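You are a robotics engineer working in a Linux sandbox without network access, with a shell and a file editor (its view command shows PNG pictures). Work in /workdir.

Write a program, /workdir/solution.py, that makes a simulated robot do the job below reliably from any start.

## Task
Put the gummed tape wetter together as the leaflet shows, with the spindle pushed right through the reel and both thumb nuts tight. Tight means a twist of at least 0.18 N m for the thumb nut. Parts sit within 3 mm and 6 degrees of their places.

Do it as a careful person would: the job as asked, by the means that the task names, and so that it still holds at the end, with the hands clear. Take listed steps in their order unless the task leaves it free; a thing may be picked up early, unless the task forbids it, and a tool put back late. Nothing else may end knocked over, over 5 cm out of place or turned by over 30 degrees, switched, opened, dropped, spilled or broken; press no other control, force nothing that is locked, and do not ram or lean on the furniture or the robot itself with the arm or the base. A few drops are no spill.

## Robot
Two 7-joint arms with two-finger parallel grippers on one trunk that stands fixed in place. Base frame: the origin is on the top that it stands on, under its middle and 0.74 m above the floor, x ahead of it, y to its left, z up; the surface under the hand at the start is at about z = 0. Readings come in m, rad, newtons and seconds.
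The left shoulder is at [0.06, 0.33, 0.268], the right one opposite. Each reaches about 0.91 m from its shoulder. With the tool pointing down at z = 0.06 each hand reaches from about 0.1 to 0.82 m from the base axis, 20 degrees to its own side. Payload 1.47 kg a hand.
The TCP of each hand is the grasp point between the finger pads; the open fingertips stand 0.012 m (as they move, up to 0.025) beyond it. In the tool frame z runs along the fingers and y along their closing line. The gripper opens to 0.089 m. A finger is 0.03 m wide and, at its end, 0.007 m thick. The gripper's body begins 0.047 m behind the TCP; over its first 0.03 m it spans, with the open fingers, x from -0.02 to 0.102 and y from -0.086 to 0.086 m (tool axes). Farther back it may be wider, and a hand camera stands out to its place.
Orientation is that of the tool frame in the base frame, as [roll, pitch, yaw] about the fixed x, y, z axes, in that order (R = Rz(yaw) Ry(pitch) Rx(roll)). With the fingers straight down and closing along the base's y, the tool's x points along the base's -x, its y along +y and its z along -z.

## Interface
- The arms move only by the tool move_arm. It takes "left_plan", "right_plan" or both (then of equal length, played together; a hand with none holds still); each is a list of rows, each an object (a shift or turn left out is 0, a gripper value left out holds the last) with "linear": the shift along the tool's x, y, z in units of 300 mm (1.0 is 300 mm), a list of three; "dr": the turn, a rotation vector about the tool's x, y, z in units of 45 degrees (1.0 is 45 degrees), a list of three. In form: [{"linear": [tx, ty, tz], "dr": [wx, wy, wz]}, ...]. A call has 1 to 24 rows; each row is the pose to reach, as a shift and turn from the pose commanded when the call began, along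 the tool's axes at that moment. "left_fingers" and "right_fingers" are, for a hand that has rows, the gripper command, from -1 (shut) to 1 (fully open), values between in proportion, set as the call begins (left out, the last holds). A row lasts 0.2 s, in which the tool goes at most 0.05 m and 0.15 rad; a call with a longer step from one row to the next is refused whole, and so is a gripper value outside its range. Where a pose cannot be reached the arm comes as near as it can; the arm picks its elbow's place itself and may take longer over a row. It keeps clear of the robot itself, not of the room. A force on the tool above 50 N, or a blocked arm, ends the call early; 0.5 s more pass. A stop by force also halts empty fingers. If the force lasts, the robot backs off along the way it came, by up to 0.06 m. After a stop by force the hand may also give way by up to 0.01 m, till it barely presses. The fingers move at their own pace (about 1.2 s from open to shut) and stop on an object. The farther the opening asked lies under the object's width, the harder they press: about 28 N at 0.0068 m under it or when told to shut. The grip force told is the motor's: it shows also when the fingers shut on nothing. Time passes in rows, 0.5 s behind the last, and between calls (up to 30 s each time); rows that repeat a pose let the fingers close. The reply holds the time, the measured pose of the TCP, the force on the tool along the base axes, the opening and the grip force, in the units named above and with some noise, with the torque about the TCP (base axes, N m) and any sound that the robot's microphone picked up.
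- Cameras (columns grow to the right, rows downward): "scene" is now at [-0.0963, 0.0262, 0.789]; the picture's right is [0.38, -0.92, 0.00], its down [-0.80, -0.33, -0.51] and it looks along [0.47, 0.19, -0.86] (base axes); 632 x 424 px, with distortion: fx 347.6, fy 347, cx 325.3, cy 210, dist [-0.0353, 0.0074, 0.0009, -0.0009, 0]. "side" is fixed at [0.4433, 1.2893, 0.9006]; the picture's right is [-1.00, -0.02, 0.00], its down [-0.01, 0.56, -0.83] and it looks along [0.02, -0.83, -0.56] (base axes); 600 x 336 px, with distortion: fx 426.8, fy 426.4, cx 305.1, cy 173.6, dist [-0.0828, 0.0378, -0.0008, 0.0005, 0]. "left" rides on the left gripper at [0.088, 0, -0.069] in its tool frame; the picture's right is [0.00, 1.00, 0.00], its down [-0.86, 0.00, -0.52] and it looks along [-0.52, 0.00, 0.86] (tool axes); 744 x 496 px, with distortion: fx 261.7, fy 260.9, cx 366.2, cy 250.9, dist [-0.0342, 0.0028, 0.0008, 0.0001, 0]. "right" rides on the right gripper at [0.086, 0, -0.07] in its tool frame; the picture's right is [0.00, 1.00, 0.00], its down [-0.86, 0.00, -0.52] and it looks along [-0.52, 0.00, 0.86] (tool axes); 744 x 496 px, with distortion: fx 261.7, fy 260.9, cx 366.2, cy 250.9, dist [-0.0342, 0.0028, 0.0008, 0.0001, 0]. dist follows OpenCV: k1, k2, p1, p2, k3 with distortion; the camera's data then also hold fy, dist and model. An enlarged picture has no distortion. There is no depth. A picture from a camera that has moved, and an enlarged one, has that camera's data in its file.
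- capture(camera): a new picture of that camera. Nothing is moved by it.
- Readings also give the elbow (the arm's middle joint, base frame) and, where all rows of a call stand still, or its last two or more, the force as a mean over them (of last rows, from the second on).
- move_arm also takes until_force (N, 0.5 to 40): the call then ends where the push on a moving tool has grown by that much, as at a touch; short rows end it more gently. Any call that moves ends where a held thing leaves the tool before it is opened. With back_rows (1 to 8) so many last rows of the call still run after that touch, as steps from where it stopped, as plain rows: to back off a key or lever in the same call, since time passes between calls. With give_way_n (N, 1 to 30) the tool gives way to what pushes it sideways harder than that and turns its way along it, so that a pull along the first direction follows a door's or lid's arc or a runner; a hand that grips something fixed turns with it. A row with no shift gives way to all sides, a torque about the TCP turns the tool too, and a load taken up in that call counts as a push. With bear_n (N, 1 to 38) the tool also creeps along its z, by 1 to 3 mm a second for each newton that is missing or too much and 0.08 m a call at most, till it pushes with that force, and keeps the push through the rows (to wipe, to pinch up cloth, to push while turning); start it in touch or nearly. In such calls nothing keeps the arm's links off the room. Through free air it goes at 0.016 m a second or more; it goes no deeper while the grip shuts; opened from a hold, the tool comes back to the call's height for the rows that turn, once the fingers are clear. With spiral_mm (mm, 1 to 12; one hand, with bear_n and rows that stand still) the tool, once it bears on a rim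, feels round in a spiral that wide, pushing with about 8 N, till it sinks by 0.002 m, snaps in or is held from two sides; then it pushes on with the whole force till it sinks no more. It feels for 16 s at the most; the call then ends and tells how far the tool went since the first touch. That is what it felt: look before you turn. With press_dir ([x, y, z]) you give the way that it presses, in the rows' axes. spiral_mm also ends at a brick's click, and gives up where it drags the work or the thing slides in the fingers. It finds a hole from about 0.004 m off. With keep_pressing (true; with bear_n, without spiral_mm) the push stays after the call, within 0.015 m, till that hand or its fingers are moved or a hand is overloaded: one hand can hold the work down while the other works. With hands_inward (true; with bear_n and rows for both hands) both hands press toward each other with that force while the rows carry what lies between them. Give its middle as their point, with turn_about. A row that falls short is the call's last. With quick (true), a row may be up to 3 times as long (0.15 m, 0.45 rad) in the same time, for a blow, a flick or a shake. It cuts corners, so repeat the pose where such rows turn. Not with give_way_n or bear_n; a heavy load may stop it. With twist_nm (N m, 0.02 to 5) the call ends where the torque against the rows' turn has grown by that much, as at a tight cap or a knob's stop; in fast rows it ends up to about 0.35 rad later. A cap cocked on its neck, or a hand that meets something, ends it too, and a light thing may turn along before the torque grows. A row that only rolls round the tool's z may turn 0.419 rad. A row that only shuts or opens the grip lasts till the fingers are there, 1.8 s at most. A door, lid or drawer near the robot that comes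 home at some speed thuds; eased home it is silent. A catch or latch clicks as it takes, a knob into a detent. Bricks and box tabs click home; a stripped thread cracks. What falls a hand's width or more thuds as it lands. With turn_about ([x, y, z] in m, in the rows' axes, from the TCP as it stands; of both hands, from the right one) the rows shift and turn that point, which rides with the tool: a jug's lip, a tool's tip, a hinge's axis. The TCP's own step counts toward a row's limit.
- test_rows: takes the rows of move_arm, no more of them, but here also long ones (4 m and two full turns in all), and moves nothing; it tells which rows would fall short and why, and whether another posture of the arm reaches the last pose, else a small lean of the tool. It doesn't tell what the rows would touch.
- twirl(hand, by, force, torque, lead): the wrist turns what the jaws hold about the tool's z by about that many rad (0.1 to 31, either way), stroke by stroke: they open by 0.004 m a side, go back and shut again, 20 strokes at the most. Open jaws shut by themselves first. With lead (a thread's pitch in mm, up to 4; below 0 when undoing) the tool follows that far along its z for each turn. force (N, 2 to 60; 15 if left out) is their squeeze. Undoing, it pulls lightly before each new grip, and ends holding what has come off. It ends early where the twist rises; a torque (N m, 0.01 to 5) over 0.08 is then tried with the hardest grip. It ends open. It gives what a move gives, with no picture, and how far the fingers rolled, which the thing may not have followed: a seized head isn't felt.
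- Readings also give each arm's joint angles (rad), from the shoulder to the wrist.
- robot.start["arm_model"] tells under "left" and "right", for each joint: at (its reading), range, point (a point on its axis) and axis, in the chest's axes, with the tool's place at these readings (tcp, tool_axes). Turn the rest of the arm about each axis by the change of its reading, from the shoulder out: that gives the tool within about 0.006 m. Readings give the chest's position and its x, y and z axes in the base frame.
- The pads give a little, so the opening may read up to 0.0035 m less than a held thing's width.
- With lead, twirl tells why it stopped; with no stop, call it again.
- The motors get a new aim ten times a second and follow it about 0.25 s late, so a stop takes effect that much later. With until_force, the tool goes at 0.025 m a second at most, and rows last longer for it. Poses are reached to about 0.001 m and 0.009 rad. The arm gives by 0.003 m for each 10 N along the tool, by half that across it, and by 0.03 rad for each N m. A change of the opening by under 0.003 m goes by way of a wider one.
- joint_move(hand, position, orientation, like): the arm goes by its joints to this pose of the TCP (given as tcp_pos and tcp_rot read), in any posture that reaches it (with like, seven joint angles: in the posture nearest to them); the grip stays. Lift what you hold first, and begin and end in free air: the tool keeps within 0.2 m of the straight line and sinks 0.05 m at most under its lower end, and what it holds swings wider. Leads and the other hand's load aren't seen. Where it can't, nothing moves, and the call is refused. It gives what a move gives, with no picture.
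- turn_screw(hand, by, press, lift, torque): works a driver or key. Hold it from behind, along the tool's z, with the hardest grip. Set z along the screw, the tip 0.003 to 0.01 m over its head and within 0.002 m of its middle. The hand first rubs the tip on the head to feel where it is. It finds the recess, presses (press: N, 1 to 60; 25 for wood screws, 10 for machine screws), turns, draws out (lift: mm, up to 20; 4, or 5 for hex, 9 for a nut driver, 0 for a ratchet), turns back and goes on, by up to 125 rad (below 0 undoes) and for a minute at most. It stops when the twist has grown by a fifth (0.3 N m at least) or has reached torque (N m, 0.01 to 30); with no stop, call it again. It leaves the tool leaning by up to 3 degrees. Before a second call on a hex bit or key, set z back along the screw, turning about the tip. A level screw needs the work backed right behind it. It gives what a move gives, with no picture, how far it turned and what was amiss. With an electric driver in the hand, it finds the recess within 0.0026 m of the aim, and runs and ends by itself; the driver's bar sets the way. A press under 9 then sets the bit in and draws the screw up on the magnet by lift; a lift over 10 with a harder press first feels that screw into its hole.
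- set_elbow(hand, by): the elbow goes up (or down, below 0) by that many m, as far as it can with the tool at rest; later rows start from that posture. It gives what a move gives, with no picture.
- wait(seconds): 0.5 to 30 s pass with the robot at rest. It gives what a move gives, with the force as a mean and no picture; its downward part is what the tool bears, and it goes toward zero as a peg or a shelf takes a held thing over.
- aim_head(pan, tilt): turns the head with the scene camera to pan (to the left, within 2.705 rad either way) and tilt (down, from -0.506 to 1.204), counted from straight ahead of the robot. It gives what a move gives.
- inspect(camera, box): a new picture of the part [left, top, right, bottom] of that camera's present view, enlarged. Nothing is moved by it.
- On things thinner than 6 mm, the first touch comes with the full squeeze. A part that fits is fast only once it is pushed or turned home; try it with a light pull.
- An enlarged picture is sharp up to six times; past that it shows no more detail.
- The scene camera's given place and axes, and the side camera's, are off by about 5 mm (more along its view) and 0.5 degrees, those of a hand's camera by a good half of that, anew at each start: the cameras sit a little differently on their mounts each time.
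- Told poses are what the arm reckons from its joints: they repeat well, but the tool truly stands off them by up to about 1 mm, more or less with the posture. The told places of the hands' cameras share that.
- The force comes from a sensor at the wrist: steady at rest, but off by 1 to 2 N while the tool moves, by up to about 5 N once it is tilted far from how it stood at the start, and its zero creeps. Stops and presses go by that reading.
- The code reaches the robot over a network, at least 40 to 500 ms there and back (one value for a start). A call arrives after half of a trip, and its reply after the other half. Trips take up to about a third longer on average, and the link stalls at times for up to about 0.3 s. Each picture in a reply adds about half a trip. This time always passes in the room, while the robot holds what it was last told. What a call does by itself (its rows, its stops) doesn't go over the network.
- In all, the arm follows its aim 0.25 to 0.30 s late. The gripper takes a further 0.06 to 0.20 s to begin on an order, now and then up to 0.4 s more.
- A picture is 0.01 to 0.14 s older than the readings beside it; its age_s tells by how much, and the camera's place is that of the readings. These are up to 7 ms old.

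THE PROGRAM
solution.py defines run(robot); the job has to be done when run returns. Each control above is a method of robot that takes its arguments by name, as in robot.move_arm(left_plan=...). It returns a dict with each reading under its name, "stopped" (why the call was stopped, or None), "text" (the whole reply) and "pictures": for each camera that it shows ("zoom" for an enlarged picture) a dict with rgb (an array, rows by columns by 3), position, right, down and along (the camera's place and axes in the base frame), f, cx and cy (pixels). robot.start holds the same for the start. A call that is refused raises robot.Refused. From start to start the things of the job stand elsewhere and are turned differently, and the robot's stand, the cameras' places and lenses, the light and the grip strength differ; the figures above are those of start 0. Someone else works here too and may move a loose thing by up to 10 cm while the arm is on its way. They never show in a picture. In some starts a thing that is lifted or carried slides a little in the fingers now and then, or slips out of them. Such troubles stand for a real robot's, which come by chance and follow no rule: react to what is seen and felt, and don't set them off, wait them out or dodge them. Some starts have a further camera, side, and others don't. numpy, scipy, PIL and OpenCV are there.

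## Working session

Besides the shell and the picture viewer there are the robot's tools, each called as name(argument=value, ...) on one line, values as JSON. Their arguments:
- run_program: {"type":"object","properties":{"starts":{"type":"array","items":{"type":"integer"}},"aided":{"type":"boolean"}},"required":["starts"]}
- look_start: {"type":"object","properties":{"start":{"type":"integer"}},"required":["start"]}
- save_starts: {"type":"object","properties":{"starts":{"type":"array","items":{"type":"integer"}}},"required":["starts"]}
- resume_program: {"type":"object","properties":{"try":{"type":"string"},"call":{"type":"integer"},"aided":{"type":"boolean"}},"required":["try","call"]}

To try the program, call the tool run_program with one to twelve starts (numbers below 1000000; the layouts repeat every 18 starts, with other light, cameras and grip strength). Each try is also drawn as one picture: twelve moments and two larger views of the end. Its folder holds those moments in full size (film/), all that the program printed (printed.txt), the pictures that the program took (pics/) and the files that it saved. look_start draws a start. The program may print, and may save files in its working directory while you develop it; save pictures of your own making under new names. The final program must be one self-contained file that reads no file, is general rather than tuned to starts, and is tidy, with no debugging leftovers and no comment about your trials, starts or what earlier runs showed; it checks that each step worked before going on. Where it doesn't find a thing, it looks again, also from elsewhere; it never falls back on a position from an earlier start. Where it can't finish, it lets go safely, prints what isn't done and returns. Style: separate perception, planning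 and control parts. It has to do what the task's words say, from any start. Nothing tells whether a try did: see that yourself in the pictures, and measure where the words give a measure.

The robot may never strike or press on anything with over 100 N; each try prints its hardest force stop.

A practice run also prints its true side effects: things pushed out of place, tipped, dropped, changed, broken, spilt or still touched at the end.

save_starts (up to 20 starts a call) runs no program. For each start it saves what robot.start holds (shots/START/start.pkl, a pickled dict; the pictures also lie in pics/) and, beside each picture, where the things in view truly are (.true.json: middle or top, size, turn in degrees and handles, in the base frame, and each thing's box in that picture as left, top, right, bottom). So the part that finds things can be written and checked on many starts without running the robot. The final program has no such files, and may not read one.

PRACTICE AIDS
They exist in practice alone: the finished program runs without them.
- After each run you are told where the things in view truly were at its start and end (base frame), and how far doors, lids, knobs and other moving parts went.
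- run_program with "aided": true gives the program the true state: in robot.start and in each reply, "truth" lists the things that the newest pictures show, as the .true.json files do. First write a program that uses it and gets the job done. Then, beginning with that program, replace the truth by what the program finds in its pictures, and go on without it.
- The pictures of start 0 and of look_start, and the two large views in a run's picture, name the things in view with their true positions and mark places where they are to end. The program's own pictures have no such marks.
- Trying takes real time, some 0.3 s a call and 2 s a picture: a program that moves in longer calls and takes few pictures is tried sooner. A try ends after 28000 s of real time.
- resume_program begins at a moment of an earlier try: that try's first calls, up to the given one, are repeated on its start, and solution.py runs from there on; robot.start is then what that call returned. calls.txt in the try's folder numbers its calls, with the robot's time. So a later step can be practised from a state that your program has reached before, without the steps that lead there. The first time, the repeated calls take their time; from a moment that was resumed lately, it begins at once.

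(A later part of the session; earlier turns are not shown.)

```bash
cd /workdir; ls -R src dev | head -50; cat src/0_head.py src/1_shapes.py
```

```text
dev:
lib.py
meas1.py
meas2.py
meas3.py
meas4.py
meas5.py
mont.py
t1.py
t2.py
truth.py
util.py
x_base.py

src:
0_head.py
1_shapes.py
2_fit.py
4_plan.py
"""Puts the gummed tape wetter together as its leaflet shows.

The file has five parts: geometry, the shapes of things, perception, planning and control.
Poses are 4 x 4 matrices in the base frame, lengths are in metres, except that shapes are
drawn in millimetres.
"""
from dataclasses import dataclass, field
from functools import lru_cache
from itertools import product

import cv2
import numpy as np
from numpy.linalg import inv, norm
from scipy.spatial.transform import Rotation

MM = 0.001
DEG = np.pi / 180
HANDS = ("left", "right")
X, Y, Z = np.eye(3)


class Setback(Exception):
    """A step did not work out; it may be tried again in another way."""


# =============================================================================================
# Geometry
# =============================================================================================

def pose(position=(0, 0, 0), turn=(0, 0, 0)):
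    """The pose at a position, turned by a rotation vector."""
    result = np.eye(4)
    result[:3, :3] = cv2.Rodrigues(np.asarray(turn, float))[0]
    result[:3, 3] = position
    return result


def turned(axis, angle):
    return pose(turn=np.asarray(axis) * angle)


def shifted(place, by):
    """A pose moved along the base axes."""
    return pose(by) @ place


def apply(place, points):
    return np.asarray(points) @ place[:3, :3].T + place[:3, 3]


def rotvec(place):
    return Rotation.from_matrix(place[:3, :3]).as_rotvec()


def yaw_of(place):
    return np.arctan2(-place[0, 1], place[1, 1])


def unit(vectors):
    return vectors / (norm(vectors, axis=-1, keepdims=True) + 1e-12)


def angle_between(a, b):
    return np.arccos(np.clip(unit(a) @ unit(b), -1, 1))


def apart(a, b):
    return norm(a[:3, 3] - b[:3, 3])


def grid(*axes):
    """All combinations of the given values, one to a row."""
    return np.stack(np.meshgrid(*axes, indexing="ij"), -1).reshape(-1, len(axes)).astype(float)


class Shape:
    """A rigid body: convex solids that hide and obstruct, and the edges that pictures show of it."""

    def __init__(self):
        self.normals, self.offsets, self.firsts = np.zeros((0, 3)), np.zeros(0), []
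        self.corners = []
        self.edges = np.zeros((0, 2, 3))
        self.cones = []

    def solid(self, normals, offsets, corners):
        self.firsts.append(len(self.offsets))
        self.normals = np.vstack([self.normals, normals])
        self.offsets = np.r_[self.offsets, np.asarray(offsets) * MM]
        self.corners.append(np.asarray(corners) * MM)
        return self

    def line(self, points, closed=False):
        points = np.asarray(points, float) * MM
        edges = np.stack([points, np.roll(points, -1, 0)], 1)
        self.edges = np.vstack([self.edges, edges if closed else edges[:-1]])
        return self

    def ring(self, centre, radius, axis, sides=24):
        angles = np.arange(sides) * 2 * np.pi / sides
        across = np.cross(axis, X)
        return self.line(centre + radius * (np.outer(np.cos(angles), X) + np.outer(np.sin(angles), across)), True)

    def box(self, xs, ys, zs, edges=True):
        low, high = np.sort([xs, ys, zs], 1).T
        if edges:
            plan = [(xs[0], ys[0]), (xs[1], ys[0]), (xs[1], ys[1]), (xs[0], ys[1])]
            for z in zs:
                self.line([(x, y, z) for x, y in plan], True)
            for x, y in plan:
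                self.line([(x, y, z) for z in zs])
        return self.solid(np.vstack([np.eye(3), -np.eye(3)]), np.r_[high, -low], grid(xs, ys, zs))

    def revolve(self, profile, centre=(0, 0, 0), axis=Y, sides=24):
        """A turned body from (station along the axis, radius) pairs."""
        centre = np.asarray(centre, float)
        angles = np.arange(sides) * 2 * np.pi / sides
        radial = np.outer(np.cos(angles), X) + np.outer(np.sin(angles), np.cross(axis, X))
        for station, radius in profile:
            self.ring(centre + station * axis, radius, axis, sides)
        for (s0, r0), (s1, r1) in zip(profile, profile[1:]):
            if s1 > s0:
                ends = centre + s0 * axis, centre + s1 * axis
                rims = ends[0] + r0 * radial, ends[1] + r1 * radial
                normals = unit(radial - axis * (r1 - r0) / (s1 - s0))
                offsets = np.r_[(normals * rims[0]).sum(1), -ends[0] @ axis, ends[1] @ axis]
                self.solid(np.vstack([normals, -axis, axis]), offsets, np.vstack(rims))
                self.cones.append((ends[0] * MM, r0 * MM, ends[1] * MM, r1 * MM))
        return self

    def outline(self, eye, step):
        """Points on the edges and on the limbs of turned surfaces, with their directions."""
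        edges = [self.edges]
        for start, r0, end, r1 in self.cones:
            axis = unit(end - start)
            along = (eye - start) @ axis
            outward = eye - start - along * axis
            cosine = (r0 + (r1 - r0) * along / norm(end - start)) / (norm(outward) + 1e-9)
            if abs(cosine) < 1:
                for sine in np.sqrt(1 - cosine ** 2) * np.array([-1, 1]):
                    radial = cosine * unit(outward) + sine * np.cross(axis, unit(outward))
                    edges.append([[start + r0 * radial, end + r1 * radial]])
        edges = np.vstack(edges)
        spans = edges[:, 1] - edges[:, 0]
        ends = np.cumsum(norm(spans, axis=1))
        stations = np.arange(step / 2, ends[-1], step)
        index = np.searchsorted(ends, stations)
        directions = unit(spans[index])
        return edges[index, 1] - directions * (ends[index] - stations)[:, None], directions

    def hides(self, points, eye, grow=0.0):
        """Which points lie behind or inside a solid, seen from the eye."""
        closing = (eye - points) @ self.normals.T + 1e-12
        crossing = (self.offsets + grow - points @ self.normals.T) / closing
        enter = np.maximum.reduceat(np.where(closing < 0, crossing, 0), self.firsts, 1)
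        leave = np.minimum.reduceat(np.where(closing > 0, crossing, 1), self.firsts, 1)
        return (np.maximum(enter, 0) < np.minimum(leave, 1)).any(1)

    def distance(self, points):
        """A lower bound of each point's distance from the body, negative inside it."""
        return np.maximum.reduceat(points @ self.normals.T - self.offsets, self.firsts, 1).min(1)

    def hull_points(self):
        return np.vstack(self.corners)


# =============================================================================================
# The shapes of things (millimetres)
# =============================================================================================
# The frame's origin lies under its middle, with x from the reel toward the tear bar. The parts
# have their origins in their middles, and whatever is round has its axis along y.

REEL_X, BORE_Z, CHEEK_Y = -110.2, 75.0, 14.0
SLOTS = ((-12.0, 55.6), (40.0, 37.7), (92.0, 55.6))
FLOOR_Z, WALL_Z = 12.0, 85.6
BED_X, BED_Z, STUD_Y, STUD_Z = 147.0, 49.5, 31.0, 65.0
SHOULDER_Y, AXLE_R = 2.6, 3.8


def frame_shape():
    shape = Shape().box((-174.6, 174.6), (-49.6, 49.6), (0.5, FLOOR_Z))
    shape.box((BED_X - 9.8, BED_X + 9.8), (-18, 18), (FLOOR_Z, 47.4))
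    profile = [(-32, FLOOR_Z), (-32, WALL_Z - 3.5), (-28.5, WALL_Z)]
    for x, z in SLOTS:
        profile += [(x - 8.1, WALL_Z), (x - 4.55, WALL_Z - 3.5), (x - 4.55, z),
                    (x + 4.55, z), (x + 4.55, WALL_Z - 3.5), (x + 8.1, WALL_Z)]
    profile += [(104.3, WALL_Z), (107.8, WALL_Z - 3.5), (107.8, FLOOR_Z)]
    cheek = [(-26, FLOOR_Z), (-26, 92), (-24.8, 94.8), (-22, 96), (22, 96), (24.8, 94.8), (26, 92), (26, FLOOR_Z)]
    for side in (-1, 1):
        for y in (10 * side, CHEEK_Y * side):
            shape.line([(REEL_X + x, y, z) for x, z in cheek], True)
            shape.ring((REEL_X, y, BORE_Z), 9.8, Y)
        shape.box((REEL_X - 26, REEL_X + 26), (10 * side, CHEEK_Y * side), (0, 96), False)
        shape.box((REEL_X + 31.2 * side, REEL_X + 42.8 * side), (-9.7, 9.7), (FLOOR_Z, 19.4))
        wall = 23.4 * side, 28.2 * side
        for y in wall:
            shape.line([(x, y, z) for x, z in profile], True)
        start = -32
        for x, z in SLOTS:
            shape.box((start, x - 4.55), wall, (0, WALL_Z), False).box((x - 6, x + 6), wall, (0, z), False)
            start = x + 4.55
        shape.box((start, 107.8), wall, (0, WALL_Z), False)
        shape.box((BED_X - 11.7, BED_X + 11.7), (18.2 * side, 43.8 * side), (FLOOR_Z, BED_Z))
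        shape.revolve([(BED_Z, 3), (STUD_Z - 1, 3), (STUD_Z, 2)], (BED_X, STUD_Y * side, 0), Z, 12)
    return shape


def roller_shape(radius):
    half = [(16.3, radius), (17, radius - 0.7), (17, 6), (20.5, 6), (22.4, AXLE_R), (34, AXLE_R)]
    return Shape().revolve([(-y, r) for y, r in half[::-1]] + half)


def reel_shape():
    return Shape().revolve([(-8, 60), (8, 60)], sides=64).ring((0, -8, 0), 11.2, Y).ring((0, 8, 0), 11.2, Y)


def spindle_shape():
    return Shape().revolve([(-46, 12.3), (SHOULDER_Y, 12.3), (SHOULDER_Y, 9.3), (35.6, 9.3), (46, 5)])


def trough_shape():
    shape = Shape().box((-27, 27), (-21.5, 21.5), (-11, -9), False)
    for x, y, z in ((27.9, 22.5, 10.3), (25.4, 20, 10.3), (27.9, 22.5, -10)):
        shape.line([(sx * (x - a), sy * (y - 3 + a), z) for sx, sy, cuts in
                    ((1, 1, (0, 3)), (-1, 1, (3, 0)), (-1, -1, (0, 3)), (1, -1, (3, 0))) for a in cuts], True)
    for side in (-1, 1):
        shape.box((25.4 * side, 27.9 * side), (-20, 20), (-10, 10.3), False)
        shape.box((-25.4, 25.4), (20 * side, 22.5 * side), (-10, 10.3), False)
    return shape


def bar_shape():
    shape = Shape().box((-12, 12), (-45, 45), (-4.5, 4.5))
    for y, z in product((-STUD_Y, STUD_Y), (-4.5, 4.5)):
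        shape.ring((0, y, z), 3.8, Z)
    return shape


def nut_shape():
    shape = Shape().revolve([(-7.5, 12.6), (7.5, 12.6)], axis=Z)
    shape.edges, shape.cones = shape.edges[:0], []
    for z in (-7.5, 7.5):
        shape.ring((0, 0, z), 12.85, Z).ring((0, 0, z), 3.35, Z)
    return shape


def leaflet_shape():
    foot, top = (-95, 1), (50, 265)
    corners = [(x, *foot) for x in (-210, 210)] + [(x, *top) for x in (210, -210)]
    front = unit(np.array([0, foot[1] - top[1], top[0] - foot[0]]))
    shape = Shape().line(corners, True)
    return shape.solid([X, -X, Y, Z, -Z, front], [210, 210, 96.5, 265, 0, front @ corners[0]], corners)


def finger_reach(opening):
    """How far the fingertips stand beyond the TCP; the linkage pushes them out as they shut."""
    return 0.012 + 0.055 * (np.sqrt(1 - ((opening / 2 - 0.009) / 0.055) ** 2) - 0.764)


@lru_cache(None)
def hand_shape(opening_mm):
    """The gripper in the tool frame, without its camera."""
    tip = finger_reach(opening_mm * MM) / MM
    shape = Shape().box((-26, 33), (-53, 53), (-80, -46)).box((-38, 38), (-53, 53), (-185, -80))
    shape.box((-58, -30), (-16, 16), (-121, -81))
    for side in (-1, 1):
        def across(near, far):
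            return side * (opening_mm / 2 + near), side * (opening_mm / 2 + far)
        shape.box((-15.5, 15.5), across(0, 7.5), (tip - 11, tip))
        shape.box((-16, 16), across(0, 14), (tip - 41, tip - 11))
        shape.box((-15, 15), across(3, 22), (tip - 53, tip - 41))
        shape.box((-15, 15), across(3, 37), (tip - 63, tip - 53))
        shape.box((-14, 14), across(3, 53 - opening_mm / 9), (tip - 90, tip - 63))
    return shape


CAMERA_BODY = Shape().box((75, 112), (-17, 17), (-100, -62)).box((38, 80), (-7, 7), (-128, -92))
POST = Shape().revolve([(0, 52), (40, 52)], axis=Z).box((-100, 73), (-32, 32), (40, 112))
POLE = np.array([[0, 0, 0.1], [-0.17, 0, 0.75]])
DOWN = np.diag([-1.0, 1.0, -1.0, 1.0])


@dataclass(frozen=True, eq=False)
class Kind:
    """A kind of thing and, for a part, the ways to hold it."""
    name: str
    shape: Shape
    rest: float = 0.0            # height of its origin as it lies ready
    width: float = 0.0           # between the fingers
    grip: tuple = (0, 0, 90)     # where it is held: along y, fingertips below the origin, turn in degrees
    shallow: float = 0.0         # by how much the fingertips may stop short of that
    flips: tuple = (0, 180)      # turns about the upright that leave it the same
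    rolls: tuple = (0,)          # turns about its axis that are worth trying
    pitches: tuple = (0,)        # leans of the hand about the closing line

    def alike(self):
        """The turns that leave the part the same, each with how far it leans the hand."""
        return [(turned(Z, flip * DEG) @ turned(Y, roll * DEG), abs(roll)) for flip in self.flips for roll in self.rolls]

    def hold(self, pitch, short):
        """The tool's pose in the part's frame."""
        along, depth, turn = self.grip
        back = (depth - short) * MM - finger_reach(self.width)
        return pose(Y * along * MM, Z * turn * DEG) @ DOWN @ turned(Y, pitch * DEG) @ pose(Z * back)


LEANS = (0, -6, 6, -12, 12, -20, 20)
FRAME = Kind("frame", frame_shape())
LEAFLET = Kind("leaflet", leaflet_shape(), flips=(0,))
REEL = Kind("reel", reel_shape(), 0.068, 0.016, (0, -33, 0), 5, rolls=LEANS)
SPINDLE = Kind("spindle", spindle_shape(), 0.0125, 0.0246, (-25, 8, 90), 4, (0,), LEANS, (0, -8, 8, -16, 16))
TROUGH = Kind("trough", trough_shape(), 0.011, 0.0555, (0, 2, 90), 4, pitches=(0, -5, 5))
WETTING = Kind("wetting roller", roller_shape(20), 0.020, 0.040, (0, 5, 90), 1, rolls=LEANS, pitches=(0, -5, 5))
PRESSURE = Kind("pressure roller", roller_shape(12), 0.012, 0.024, (0, 7, 90), 3, rolls=LEANS, pitches=(0, -7, 7))
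GUIDE = Kind("guide roller", roller_shape(9), 0.031, 0.018, (0, 6, 90), 2, rolls=LEANS, pitches=(0, -6, 6))
BAR = Kind("tear bar", bar_shape(), 0.0045, 0.024, (0, 2.5, 90), 3, pitches=(0, -10, 10))
NUT = Kind("thumb nut", nut_shape(), 0.0075, 0.0255, (0, 4, 0), 2, tuple(range(0, 360, 30)))


def seat(x, y, z):
    return pose(np.array([x, y, z]) * MM)


# The leaflet's steps: what goes where in the frame.
STEPS = (
    (REEL, seat(REEL_X, 0, FLOOR_Z + 60)),
    (SPINDLE, seat(REEL_X, -CHEEK_Y - SHOULDER_Y, BORE_Z)),
    (TROUGH, seat(SLOTS[1][0], 0, FLOOR_Z + 11)),
    (WETTING, seat(SLOTS[1][0], 0, SLOTS[1][1] + AXLE_R)),
    (PRESSURE, seat(SLOTS[1][0], 0, SLOTS[1][1] + AXLE_R + 32)),
    (GUIDE, seat(SLOTS[0][0], 0, SLOTS[0][1] + AXLE_R)),
    (GUIDE, seat(SLOTS[2][0], 0, SLOTS[2][1] + AXLE_R)),
    (BAR, seat(BED_X, 0, BED_Z + 4.5)),
    (NUT, seat(BED_X, -STUD_Y, BED_Z + 16.5)),
    (NUT, seat(BED_X, STUD_Y, BED_Z + 16.5)),
)


@dataclass(eq=False)
class Thing:
    kind: Kind
    place: np.ndarray
    seat: np.ndarray = None      # its pose in the frame, once it is fitted
```

```bash
cd /workdir; cat src/2_fit.py src/4_plan.py
```

```text
# =============================================================================================
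# Perception: pictures, and fitting the edges of a shape to them
# =============================================================================================

def camera_pose(data):
    result = pose(data["position"])
    result[:3, :3] = np.column_stack([data["right"], data["down"], data["along"]])
    return result


class Picture:
    """A picture with its camera. That of a hand's camera knows where the fingers stood."""

    def __init__(self, data, mount=None, tool=None, opening=0.0):
        self.rgb = np.asarray(data["rgb"])
        self.size = np.array(self.rgb.shape[1::-1])
        self.focal = np.array([data["f"], data.get("fy", data["f"])])
        self.centre = np.array([data["cx"], data["cy"]])
        self.dist = np.asarray(data.get("dist", np.zeros(5)), float)
        self.told = camera_pose(data)
        self.place = self.told if mount is None else self.told @ mount
        self.tool = tool
        self.blockers = [] if tool is None else [(hand_shape(round(opening / MM)), tool)]
        self.levels = []

    @property
    def eye(self):
        return self.place[:3, 3]

    def project(self, points):
        """Pixels and depths of points; whatever lies far out of view gets the pixel (-1, -1)."""
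        local = (points - self.eye) @ self.place[:3, :3]
        depth = local[..., 2]
        x, y = local[..., 0] / np.maximum(depth, 1e-6), local[..., 1] / np.maximum(depth, 1e-6)
        k1, k2, p1, p2, k3 = self.dist
        r2 = np.minimum(x * x + y * y, 4.0)
        gain = 1 + r2 * (k1 + r2 * (k2 + r2 * k3))
        bent = np.stack([x * gain + 2 * p1 * x * y + p2 * (r2 + 2 * x * x),
                         y * gain + 2 * p2 * x * y + p1 * (r2 + 2 * y * y)], -1)
        return np.where((r2 < 4.0)[..., None], bent * self.focal + self.centre, -1.0), depth

    def inside(self, pixels, border=0):
        return ((pixels >= border) & (pixels <= self.size - 1 - border)).all(-1)

    def rays(self, pixels):
        matrix = np.array([[self.focal[0], 0, self.centre[0]], [0, self.focal[1], self.centre[1]], [0, 0, 1]])
        flat = cv2.undistortPoints(np.asarray(pixels, float).reshape(-1, 1, 2), matrix, self.dist)[:, 0]
        return np.c_[flat, np.ones(len(flat))] @ self.place[:3, :3].T

    def on_plane(self, pixels, height):
        rays = self.rays(pixels)
        return self.eye + rays * ((height - self.eye[2]) / np.minimum(rays[:, 2], -1e-3))[:, None]

    def blocked(self, points, others=()):
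        result = np.zeros(len(points), bool)
        for shape, place in [*self.blockers, *others]:
            back = inv(place)
            result |= shape.hides(apply(back, points), apply(back, self.eye), 0.8 * MM)
        return result

    def level(self, index):
        """The picture halved so many times, with the dark tones stretched, and the slope of its grain."""
        while len(self.levels) <= index:
            if self.levels:
                image = cv2.pyrDown(self.levels[-1][0])
            else:
                image = cv2.GaussianBlur(np.sqrt(self.rgb.astype(np.float32) / 255 + 0.02), (0, 0), 0.7)
            grain = np.median(norm(image[::4, 2::4] - image[::4, :-2:4], axis=2)) / 2
            self.levels.append((image, max(grain, 0.0008)))
        return self.levels[index]


@dataclass
class Fit:
    place: np.ndarray
    support: float      # the share of the edges in view that the pictures bear out
    length: float       # how much edge was in view
    mount: np.ndarray   # the correction of the camera's mount, where that was fitted too


def visible_edges(shape, place, picture, others, step):
    """Points on the edges that the picture should show, in the shape's frame, and their directions."""
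    eye = apply(inv(place), picture.eye)
    points, directions = shape.outline(eye, step)
    keep = picture.inside(picture.project(apply(place, points))[0], 4)
    keep &= norm(np.cross(directions, unit(points - eye)), axis=1) > 0.3
    points, directions = points[keep], directions[keep]
    if len(points):
        keep = ~shape.hides(points, eye, -0.25 * MM) & ~picture.blocked(apply(place, points), others)
        points, directions = points[keep], directions[keep]
    return points, directions


def seek_edges(picture, points, directions, span):
    """Looks across each edge point, within the span, for the picture's edge.

    Returns the direction in which a shift of the point shows, how far along it the edge lies, and
    how distinct it is (0 to 1).
    """
    pixels, depth = picture.project(points)
    along = unit(picture.project(points + 1e-4 * directions)[0] - pixels)
    across = np.c_[along[:, 1], -along[:, 0]]
    reach = span * picture.focal[0] / np.median(depth)
    level = int(max(0, np.ceil(np.log2(reach / 9))))
    image, grain = picture.level(level)
    reach = max(reach / 2 ** level, 2.0)
    steps = np.arange(-np.ceil(reach) - 2, np.ceil(reach) + 3)
    profile = 0
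    for aside in (-2.25, -0.75, 0.75, 2.25):
        spots = (pixels / 2 ** level + aside * along)[:, None] + steps[:, None] * across[:, None]
        profile = profile + cv2.remap(image, spots.astype(np.float32), None, cv2.INTER_LINEAR,
                                      borderMode=cv2.BORDER_REPLICATE)
    slope = norm(profile[:, 2:] - profile[:, :-2], axis=2) / 8
    before, here, after = slope[:, :-2], slope[:, 1:-1], slope[:, 2:]
    merit = ((here >= before) & (here > after)) * np.sqrt(here) * np.exp(-(steps[2:-2] / reach) ** 2)
    best = np.arange(len(points)), merit.argmax(1)
    nudge = 0.5 * (before[best] - after[best]) / (before[best] - 2 * here[best] + after[best] - 1e-9)
    offset = (steps[2:-2][best[1]] + np.clip(nudge, -0.5, 0.5)) * 2 ** level * depth / picture.focal[0]
    distinct = np.clip((here[best] / grain - 1.3) / 3, 0, 1) * (merit[best] > 0)
    flat = (pixels - picture.centre) / picture.focal
    return np.c_[across, -(across * flat).sum(1)] @ picture.place[:3, :3].T, offset, distinct


def fit_edges(shape, guess, pictures, slack, spans, others=(), axes=None, mount_slack=(0,) * 6):
    """Moves a shape from the guess till its edges lie on those of the pictures.

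    slack: how far the guess may be off, as three shifts and three turns along the given axes (the
    shape's own if left out). spans: how far to look for edges, round by round. With mount_slack the
    mount of the camera that took the pictures is fitted as well.
    """
    axes = (guess if axes is None else axes)[:3, :3]
    scale = np.r_[slack, mount_slack]
    step = np.clip(norm(np.ptp(shape.hull_points(), axis=0)) / 90, 0.7 * MM, 3 * MM)
    cameras = [picture.place for picture in pictures]
    state, place, support, count = np.zeros(12), guess, 0.0, 0
    for span in spans:
        views = [(p, *visible_edges(shape, place, p, others, step)) for p in pictures]
        views = [view for view in views if len(view[1])]
        count = sum(len(view[1]) for view in views)
        if count < 12:
            support = 0.0
            break
        for _ in range(2):
            rows, offsets, weights, fine = [], [], [], []
            for picture, points, directions in views:
                points = apply(place, points)
                normal, offset, distinct = seek_edges(picture, points, directions @ place[:3, :3].T, span)
                lens = picture.place[:3, :3]
                rows.append(np.c_[normal @ axes, np.cross(points - place[:3, 3], normal) @ axes,
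                                  -normal @ lens, -np.cross(points - picture.eye, normal) @ lens] * scale)
                offsets.append(offset)
                weights.append(distinct)
                fine.append(np.maximum(0.9 * norm(points - picture.eye, axis=1) / picture.focal[0], 0.45 * MM))
            rows, offsets, weights, fine = map(np.concatenate, (rows, offsets, weights, fine))
            width = np.maximum(span / 3, fine / 2)
            change = np.zeros(12)
            for _ in range(4):
                pull = weights / (width ** 2 + (offsets - rows @ change) ** 2) / 6
                change = np.linalg.solve(rows.T * pull @ rows + np.eye(12), rows.T * pull @ offsets - state)
            support = np.mean(weights * np.exp(-0.5 * ((offsets - rows @ change) / fine) ** 2))
            state += change
            shift, turn, *mount = (state * scale).reshape(4, 3)
            place = pose(guess[:3, 3] + axes @ shift, axes @ turn) @ pose(-guess[:3, 3]) @ guess
            for picture, camera in zip(pictures, cameras):
                picture.place = camera @ pose(*mount)
    for picture, camera in zip(pictures, cameras):
        picture.place = camera
    return Fit(place, support, count * step, pose(*(state * scale)[6:].reshape(2, 3)))


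# =============================================================================================
# Planning: the arms, the room around them, grasps and routes
# =============================================================================================

class Arm:
    """The kinematics of one arm, for many postures at a time."""

    def __init__(self, model, chest):
        self.zero = np.array(model["at"])
        self.low, self.high = np.array(model["range"]).T
        self.points = apply(chest, model["point"])
        self.axes = unit(np.array(model["axis"]) @ chest[:3, :3].T)
        self.tool = pose(model["tcp"])
        self.tool[:3, :3] = Rotation.from_matrix(np.array(model["tool_axes"]).T).as_matrix()
        self.tool = chest @ self.tool
        self.shoulder = self.points[0]

    def forward(self, postures):
        """The joints' points and axes and the tool's pose."""
        carried = np.tile(np.eye(4), (len(postures), 1, 1))
        points, axes = [], []
        for point, axis, angles in zip(self.points, self.axes, (postures - self.zero).T):
            points.append(carried[:, :3, :3] @ point + carried[:, :3, 3])
            axes.append(carried[:, :3, :3] @ axis)
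            cross = np.cross(np.eye(3), axis)
            joint = np.tile(np.eye(4), (len(postures), 1, 1))
            joint[:, :3, :3] += np.sin(angles)[:, None, None] * cross + (1 - np.cos(angles))[:, None, None] * (cross @ cross)
            joint[:, :3, 3] = point - joint[:, :3, :3] @ point
            carried = carried @ joint
        return np.stack(points, 1), np.stack(axes, 1), carried @ self.tool

    def tool_at(self, posture):
        return self.forward(np.array([posture]))[2][0]

    def solve(self, targets, seeds, locked, rounds=25):
        """Postures near the seeds that reach the targets with one joint locked, and whether they do."""
        postures = np.array(seeds, float)
        for _ in range(rounds):
            points, axes, tools = self.forward(postures)
            turn = Rotation.from_matrix(targets[:, :3, :3] @ tools[:, :3, :3].swapaxes(1, 2)).as_rotvec()
            error = np.c_[targets[:, :3, 3] - tools[:, :3, 3], 0.3 * turn]
            slopes = np.concatenate([np.cross(axes, tools[:, None, :3, 3] - points), 0.3 * axes], 2)
            slopes[:, locked] = 0
            step = (slopes @ np.linalg.solve(slopes.swapaxes(1, 2) @ slopes + 2e-4 * np.eye(6), error[..., None]))[..., 0]
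            postures += step / np.maximum(1, norm(step, axis=1) / 0.5)[:, None]
            postures[:, :6] = np.clip(postures[:, :6], self.low[:6] + 0.06, self.high[:6] - 0.06)
        return postures, norm(error, axis=1) < 0.5 * MM

    def reach(self, targets, swivel=0.0):
        """Postures for the targets with the elbow up or, given a swivel of the forearm, to one side."""
        toward = targets[:, :3, 3] - self.shoulder
        seeds = np.tile([0, 0, 0, 1.8, 0, 1.3, 0.0], (len(targets), 1))
        seeds[:, 0] = np.arctan2(toward[:, 1], toward[:, 0]) * self.axes[0, 2]
        _, axes, tools = self.forward(seeds)
        seeds[:, 6] = np.arctan2((np.cross(tools[:, :3, 0], targets[:, :3, 0]) * axes[:, 6]).sum(1),
                                 (tools[:, :3, 0] * targets[:, :3, 0]).sum(1))
        postures, reached = self.solve(targets, seeds, 2)
        if swivel:
            for share in (0.25, 0.5, 0.75, 1, 1):
                postures[:, 4] = swivel * share
                postures, reached = self.solve(targets, postures, 4, 8)
        postures[:, 6] = (postures[:, 6] + np.pi) % (2 * np.pi) - np.pi
        return postures, reached & (abs(postures[:, 6]) < self.high[6] - 0.12)

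    def strain(self, postures):
        """A cost for joints near their ends and for an arm near full stretch."""
        points = self.forward(postures)[0]
        spare = np.minimum(postures - self.low, self.high - postures)
        stretch = norm(points[:, 4] - self.shoulder, axis=1)
        return (np.maximum(0, 1 - spare / [0.4, 0.4, 0.4, 0.25, 0.4, 0.4, 0.8]) ** 2).sum(1) * 3 \
            + np.maximum(0, (stretch - 0.61) / 0.02) ** 2

    def column(self):
        """Balls (x, y, z, radius) round the part of the arm that stays where it is."""
        return np.array([(*self.shoulder[:2], z, 0.056) for z in np.arange(0, self.shoulder[2] + 0.02, 0.025)])

    def links(self, postures):
        """Balls round the links: those of the shoulder first, those of the wrist last."""
        points, axes, tools = self.forward(postures)
        shoulder, elbow, wrist = points[:, 0], points[:, 3], points[:, 4]
        flange = tools[:, :3, 3] - 0.19 * tools[:, :3, 2]
        balls = [(shoulder + side * 0.06 * axes[:, 1], 0.06) for side in (-1, 1)]
        balls += [(elbow + side * 0.05 * axes[:, 3], 0.058) for side in (-1, 1)]
        balls += [(shoulder + (points[:, 2] - shoulder) * share, 0.07) for share in (0.25, 0.5, 0.75)]
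        balls += [(elbow + (wrist - elbow) * share, 0.07) for share in (0.2, 0.4, 0.6, 0.8)]
        balls += [(wrist + side * 0.035 * axes[:, 5], 0.052) for side in (-1, 1)]
        balls += [(points[:, 6] + (flange - points[:, 6]) * share, 0.045) for share in (-0.7, 0, 1)]
        return np.stack([np.c_[centres, np.full(len(centres), radius)] for centres, radius in balls], 1)


def surface_points(shape, spacing):
    """Points spread over the faces of a shape made of boxes."""
    points = []
    for corners in shape.corners:
        low, high = corners.min(0), corners.max(0)
        block = grid(*(np.linspace(a, b, max(2, round((b - a) / spacing) + 1)) for a, b in zip(low, high)))
        points.append(block[(np.isclose(block, low) | np.isclose(block, high)).any(1)])
    return np.vstack(points)


@lru_cache(None)
def hand_points(opening_mm):
    fine = surface_points(hand_shape(opening_mm), 0.008)
    coarse = surface_points(hand_shape(opening_mm), 0.018)
    return np.vstack([fine[fine[:, 2] > -0.03], coarse[coarse[:, 2] <= -0.03], surface_points(CAMERA_BODY, 0.015)])


def ball_gaps(balls, others):
    """The least gap from each ball to any of the others."""
    return (norm(balls[..., None, :3] - others[:, :3], axis=-1) - others[:, 3]).min(-1) - balls[..., 3]


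class Room:
    """What is known of the place: the things in it, its walls and the robot's own fixed parts."""
    FAR = 0.06

    def __init__(self, arms):
        self.arms = arms
        self.things = []
        self.walls = np.zeros((0, 3))
        self.pole = np.c_[np.linspace(*POLE, 24), np.full(24, 0.022)]

    def find(self, kind):
        return [thing for thing in self.things if thing.kind is kind]

    def bodies(self, skip=()):
        return [(thing.kind.shape, thing.place) for thing in self.things if thing not in skip]

    def fixed_balls(self):
        return np.vstack([self.pole, *(arm.column() for arm in self.arms.values())])

    def point_gaps(self, points, skip=(), radius=0.0):
        """How far points (or balls) are from things and walls, up to FAR. The bench does not count."""
        flat = points.reshape(-1, 3)
        radius = np.broadcast_to(radius, points.shape[:-1]).reshape(-1)
        gaps = np.full(len(flat), self.FAR)
        for normal_x, normal_y, offset in self.walls:
            gaps = np.minimum(gaps, offset - flat[:, :2] @ (normal_x, normal_y) - radius)
        for shape, place in [*self.bodies(skip), (POST, np.eye(4))]:
            corners = shape.hull_points()
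            local = apply(inv(place), flat)
            outside = np.maximum(corners.min(0) - local, local - corners.max(0)).max(1) - radius
            near = np.flatnonzero(outside < self.FAR)
            for chunk in np.array_split(near, len(near) // 20000 + 1) if len(near) else ():
                gaps[chunk] = np.minimum(gaps[chunk], shape.distance(local[chunk]) - radius[chunk])
        return gaps.reshape(points.shape[:-1])

    def hand_gaps(self, tools, points, skip=(), balls=None):
        """The least gap round points that ride on the tool, for each of its poses."""
        moved = points @ tools[:, :3, :3].swapaxes(1, 2) + tools[:, None, :3, 3]
        gaps = self.point_gaps(moved, skip).min(1)
        balls = self.fixed_balls() if balls is None else np.vstack([self.fixed_balls(), balls])
        for ball in balls:
            near = norm(tools[:, :3, 3] - ball[:3], axis=1) < 0.3 + ball[3]
            if near.any():
                gaps[near] = np.minimum(gaps[near], norm(moved[near] - ball[:3], axis=2).min(1) - ball[3])
        return gaps

    def arm_gaps(self, hand, postures, balls=None):
        """The least gap round the links. Of the other arm only the column counts, and the given balls."""
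        links = self.arms[hand].links(postures)
        others = [self.pole, self.arms[other_hand(hand)].column()] + ([] if balls is None else [balls])
        gaps = np.minimum(self.point_gaps(links[..., :3], radius=links[..., 3]), ball_gaps(links, np.vstack(others)))
        return np.minimum(gaps[:, 2:].min(1), ball_gaps(links[:, -5:], self.arms[hand].column()).min(1) + 0.01)

    def arm_balls(self, hand, postures):
        """Balls round a whole arm with its hand, in all the given postures."""
        postures = np.atleast_2d(postures)
        spots = np.array([(0, 0, -0.02, 0.06), (0, 0, -0.07, 0.085), (0, 0, -0.13, 0.06), (0.09, 0, -0.08, 0.03)])
        tools = self.arms[hand].forward(postures)[2]
        return np.vstack([*self.arms[hand].links(postures), *(np.c_[apply(t, spots[:, :3]), spots[:, 3]] for t in tools)])


def other_hand(hand):
    return HANDS[1 - HANDS.index(hand)]


@dataclass(eq=False)
class Stance:
    """A way for an arm to stand ready at `ready` and go straight on from there to `work`."""
    hand: str
    work: np.ndarray
    ready: np.ndarray
    posture: np.ndarray          # at `ready`
    work_posture: np.ndarray
    cost: float
    index: int                   # which of the asked poses it is for


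def stances(room, hand, works, readies, opening, skip=(), least_gap=2 * MM, swivels=(0,)):
    """The stances that reach the asked poses and keep clear of everything, cheapest first."""
    arm, works, readies = room.arms[hand], np.array(works), np.array(readies)
    points = hand_points(round(opening / MM))
    found = []
    index = np.flatnonzero((points @ works[:, 2, :3].T + works[:, 2, 3]).min(0) > 1.2 * MM)
    gaps = np.full(len(works), np.nan)
    for swivel in swivels if len(index) else ():
        low, reached = arm.reach(works[index], swivel)
        high, also = arm.solve(readies[index], low, 4 if swivel else 2, 12)
        good = reached & also & (abs(high[:, 6]) < arm.high[6] - 0.12)
        if not good.any():
            continue
        low, high, chosen = low[good], high[good], index[good]
        fresh = chosen[np.isnan(gaps[chosen])]
        if len(fresh):
            halfway = works[fresh].copy()
            halfway[:, :3, 3] = (works[fresh, :3, 3] + readies[fresh, :3, 3]) / 2
            gaps[fresh] = np.min([room.hand_gaps(tools, points, skip) for tools in (works[fresh], halfway, readies[fresh])], 0)
        arm_gaps = np.minimum(room.arm_gaps(hand, low), room.arm_gaps(hand, high))
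        costs = np.maximum(arm.strain(low), arm.strain(high)) + 2 * abs(swivel) \
            + 0.04 / np.maximum(gaps[chosen], MM) + 0.08 / np.maximum(arm_gaps, MM)
        found += [Stance(hand, works[i], readies[i], high[k], low[k], costs[k], i)
                  for k, i in enumerate(chosen) if gaps[i] > least_gap and arm_gaps[k] > 3 * MM]
    return sorted(found, key=lambda stance: stance.cost)


def route_gap(room, hand, waypoints, points, skip, balls):
    """How much room there is along a route in joint space, beyond what its two ends have."""
    arm = room.arms[hand]
    path = np.vstack([np.linspace(a, b, int(abs(b - a).max() / 0.05) + 2) for a, b in zip(waypoints, waypoints[1:])])
    tools = arm.forward(path)[2]
    gaps = np.min([room.hand_gaps(tools, points, skip, balls), room.arm_gaps(hand, path, balls),
                   (points @ tools[:, 2, :3].T + tools[:, 2, 3]).min(0)], 0)
    travelled = np.r_[0, np.cumsum(abs(np.diff(path, axis=0)).max(1))]
    wanted = np.minimum(gaps[0] + 0.04 * travelled, gaps[-1] + 0.04 * (travelled[-1] - travelled)) - 3 * MM
    return (gaps - np.minimum(wanted, 0.025)).min()


def plan_route(room, hand, start, goal, points, skip, balls):
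    """Waypoints in joint space from one posture to another, as low and direct as is clear."""
    arm = room.arms[hand]
    ends = np.array([start, goal])
    tools = arm.forward(ends)[2]
    routes = [[start, goal]]
    for height, inward in ((0.14, 0), (0.19, 0), (0.24, 0), (0.3, 0), (0.3, 0.5), (0.37, 0.5), (0.37, 1), (0.46, 1)):
        raised = tools.copy()
        raised[:, 2, 3] = np.maximum(raised[:, 2, 3], height)
        outward = raised[:, :2, 3] - arm.shoulder[:2]
        raised[:, :2, 3] += inward * (0.27 * unit(outward) - outward)
        vias = arm.solve(raised, ends, 2)[0]
        vias[:, 6] = np.clip(vias[:, 6], arm.low[6] + 0.1, arm.high[6] - 0.1)
        first, second = ([via] if abs(via - end).max() > 0.03 else [] for via, end in zip(vias, ends))
        routes += [[start, *first, *second, goal]] if first or second else []
    best, best_gap = None, -0.018
    for route in routes:
        gap = route_gap(room, hand, route, points, skip, balls)
        if gap > 0:
            return route[1:]
        if gap > best_gap:
            best, best_gap = route[1:], gap
    if best is None:
        raise Setback(f"no clear route for the {hand} arm")
    return best


def plan_parking(room, hand, avoid):
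    """Postures in which the arm is out of the way of the given balls, best first."""
    arm = room.arms[hand]
    outward = np.sign(arm.shoulder[1])
    spots = grid(outward * np.arange(-40, 130, 20) * DEG, (0.24, 0.34), (0.3, 0.42))
    tools = np.array([pose((*arm.shoulder[:2], 0), Z * bearing) @ pose((reach, 0, height), Z * outward * np.pi / 2) @ DOWN
                      for bearing, reach, height in spots])
    postures, reached = arm.reach(tools)
    gaps = np.minimum(room.hand_gaps(tools, hand_points(89), balls=avoid), room.arm_gaps(hand, postures, avoid))
    merit = np.where(reached, gaps, -1) - 0.004 * abs(outward * spots[:, 0] - 1.0)
    return [postures[i] for i in np.argsort(-merit)[:4] if reached[i] and gaps[i] > 0]
```

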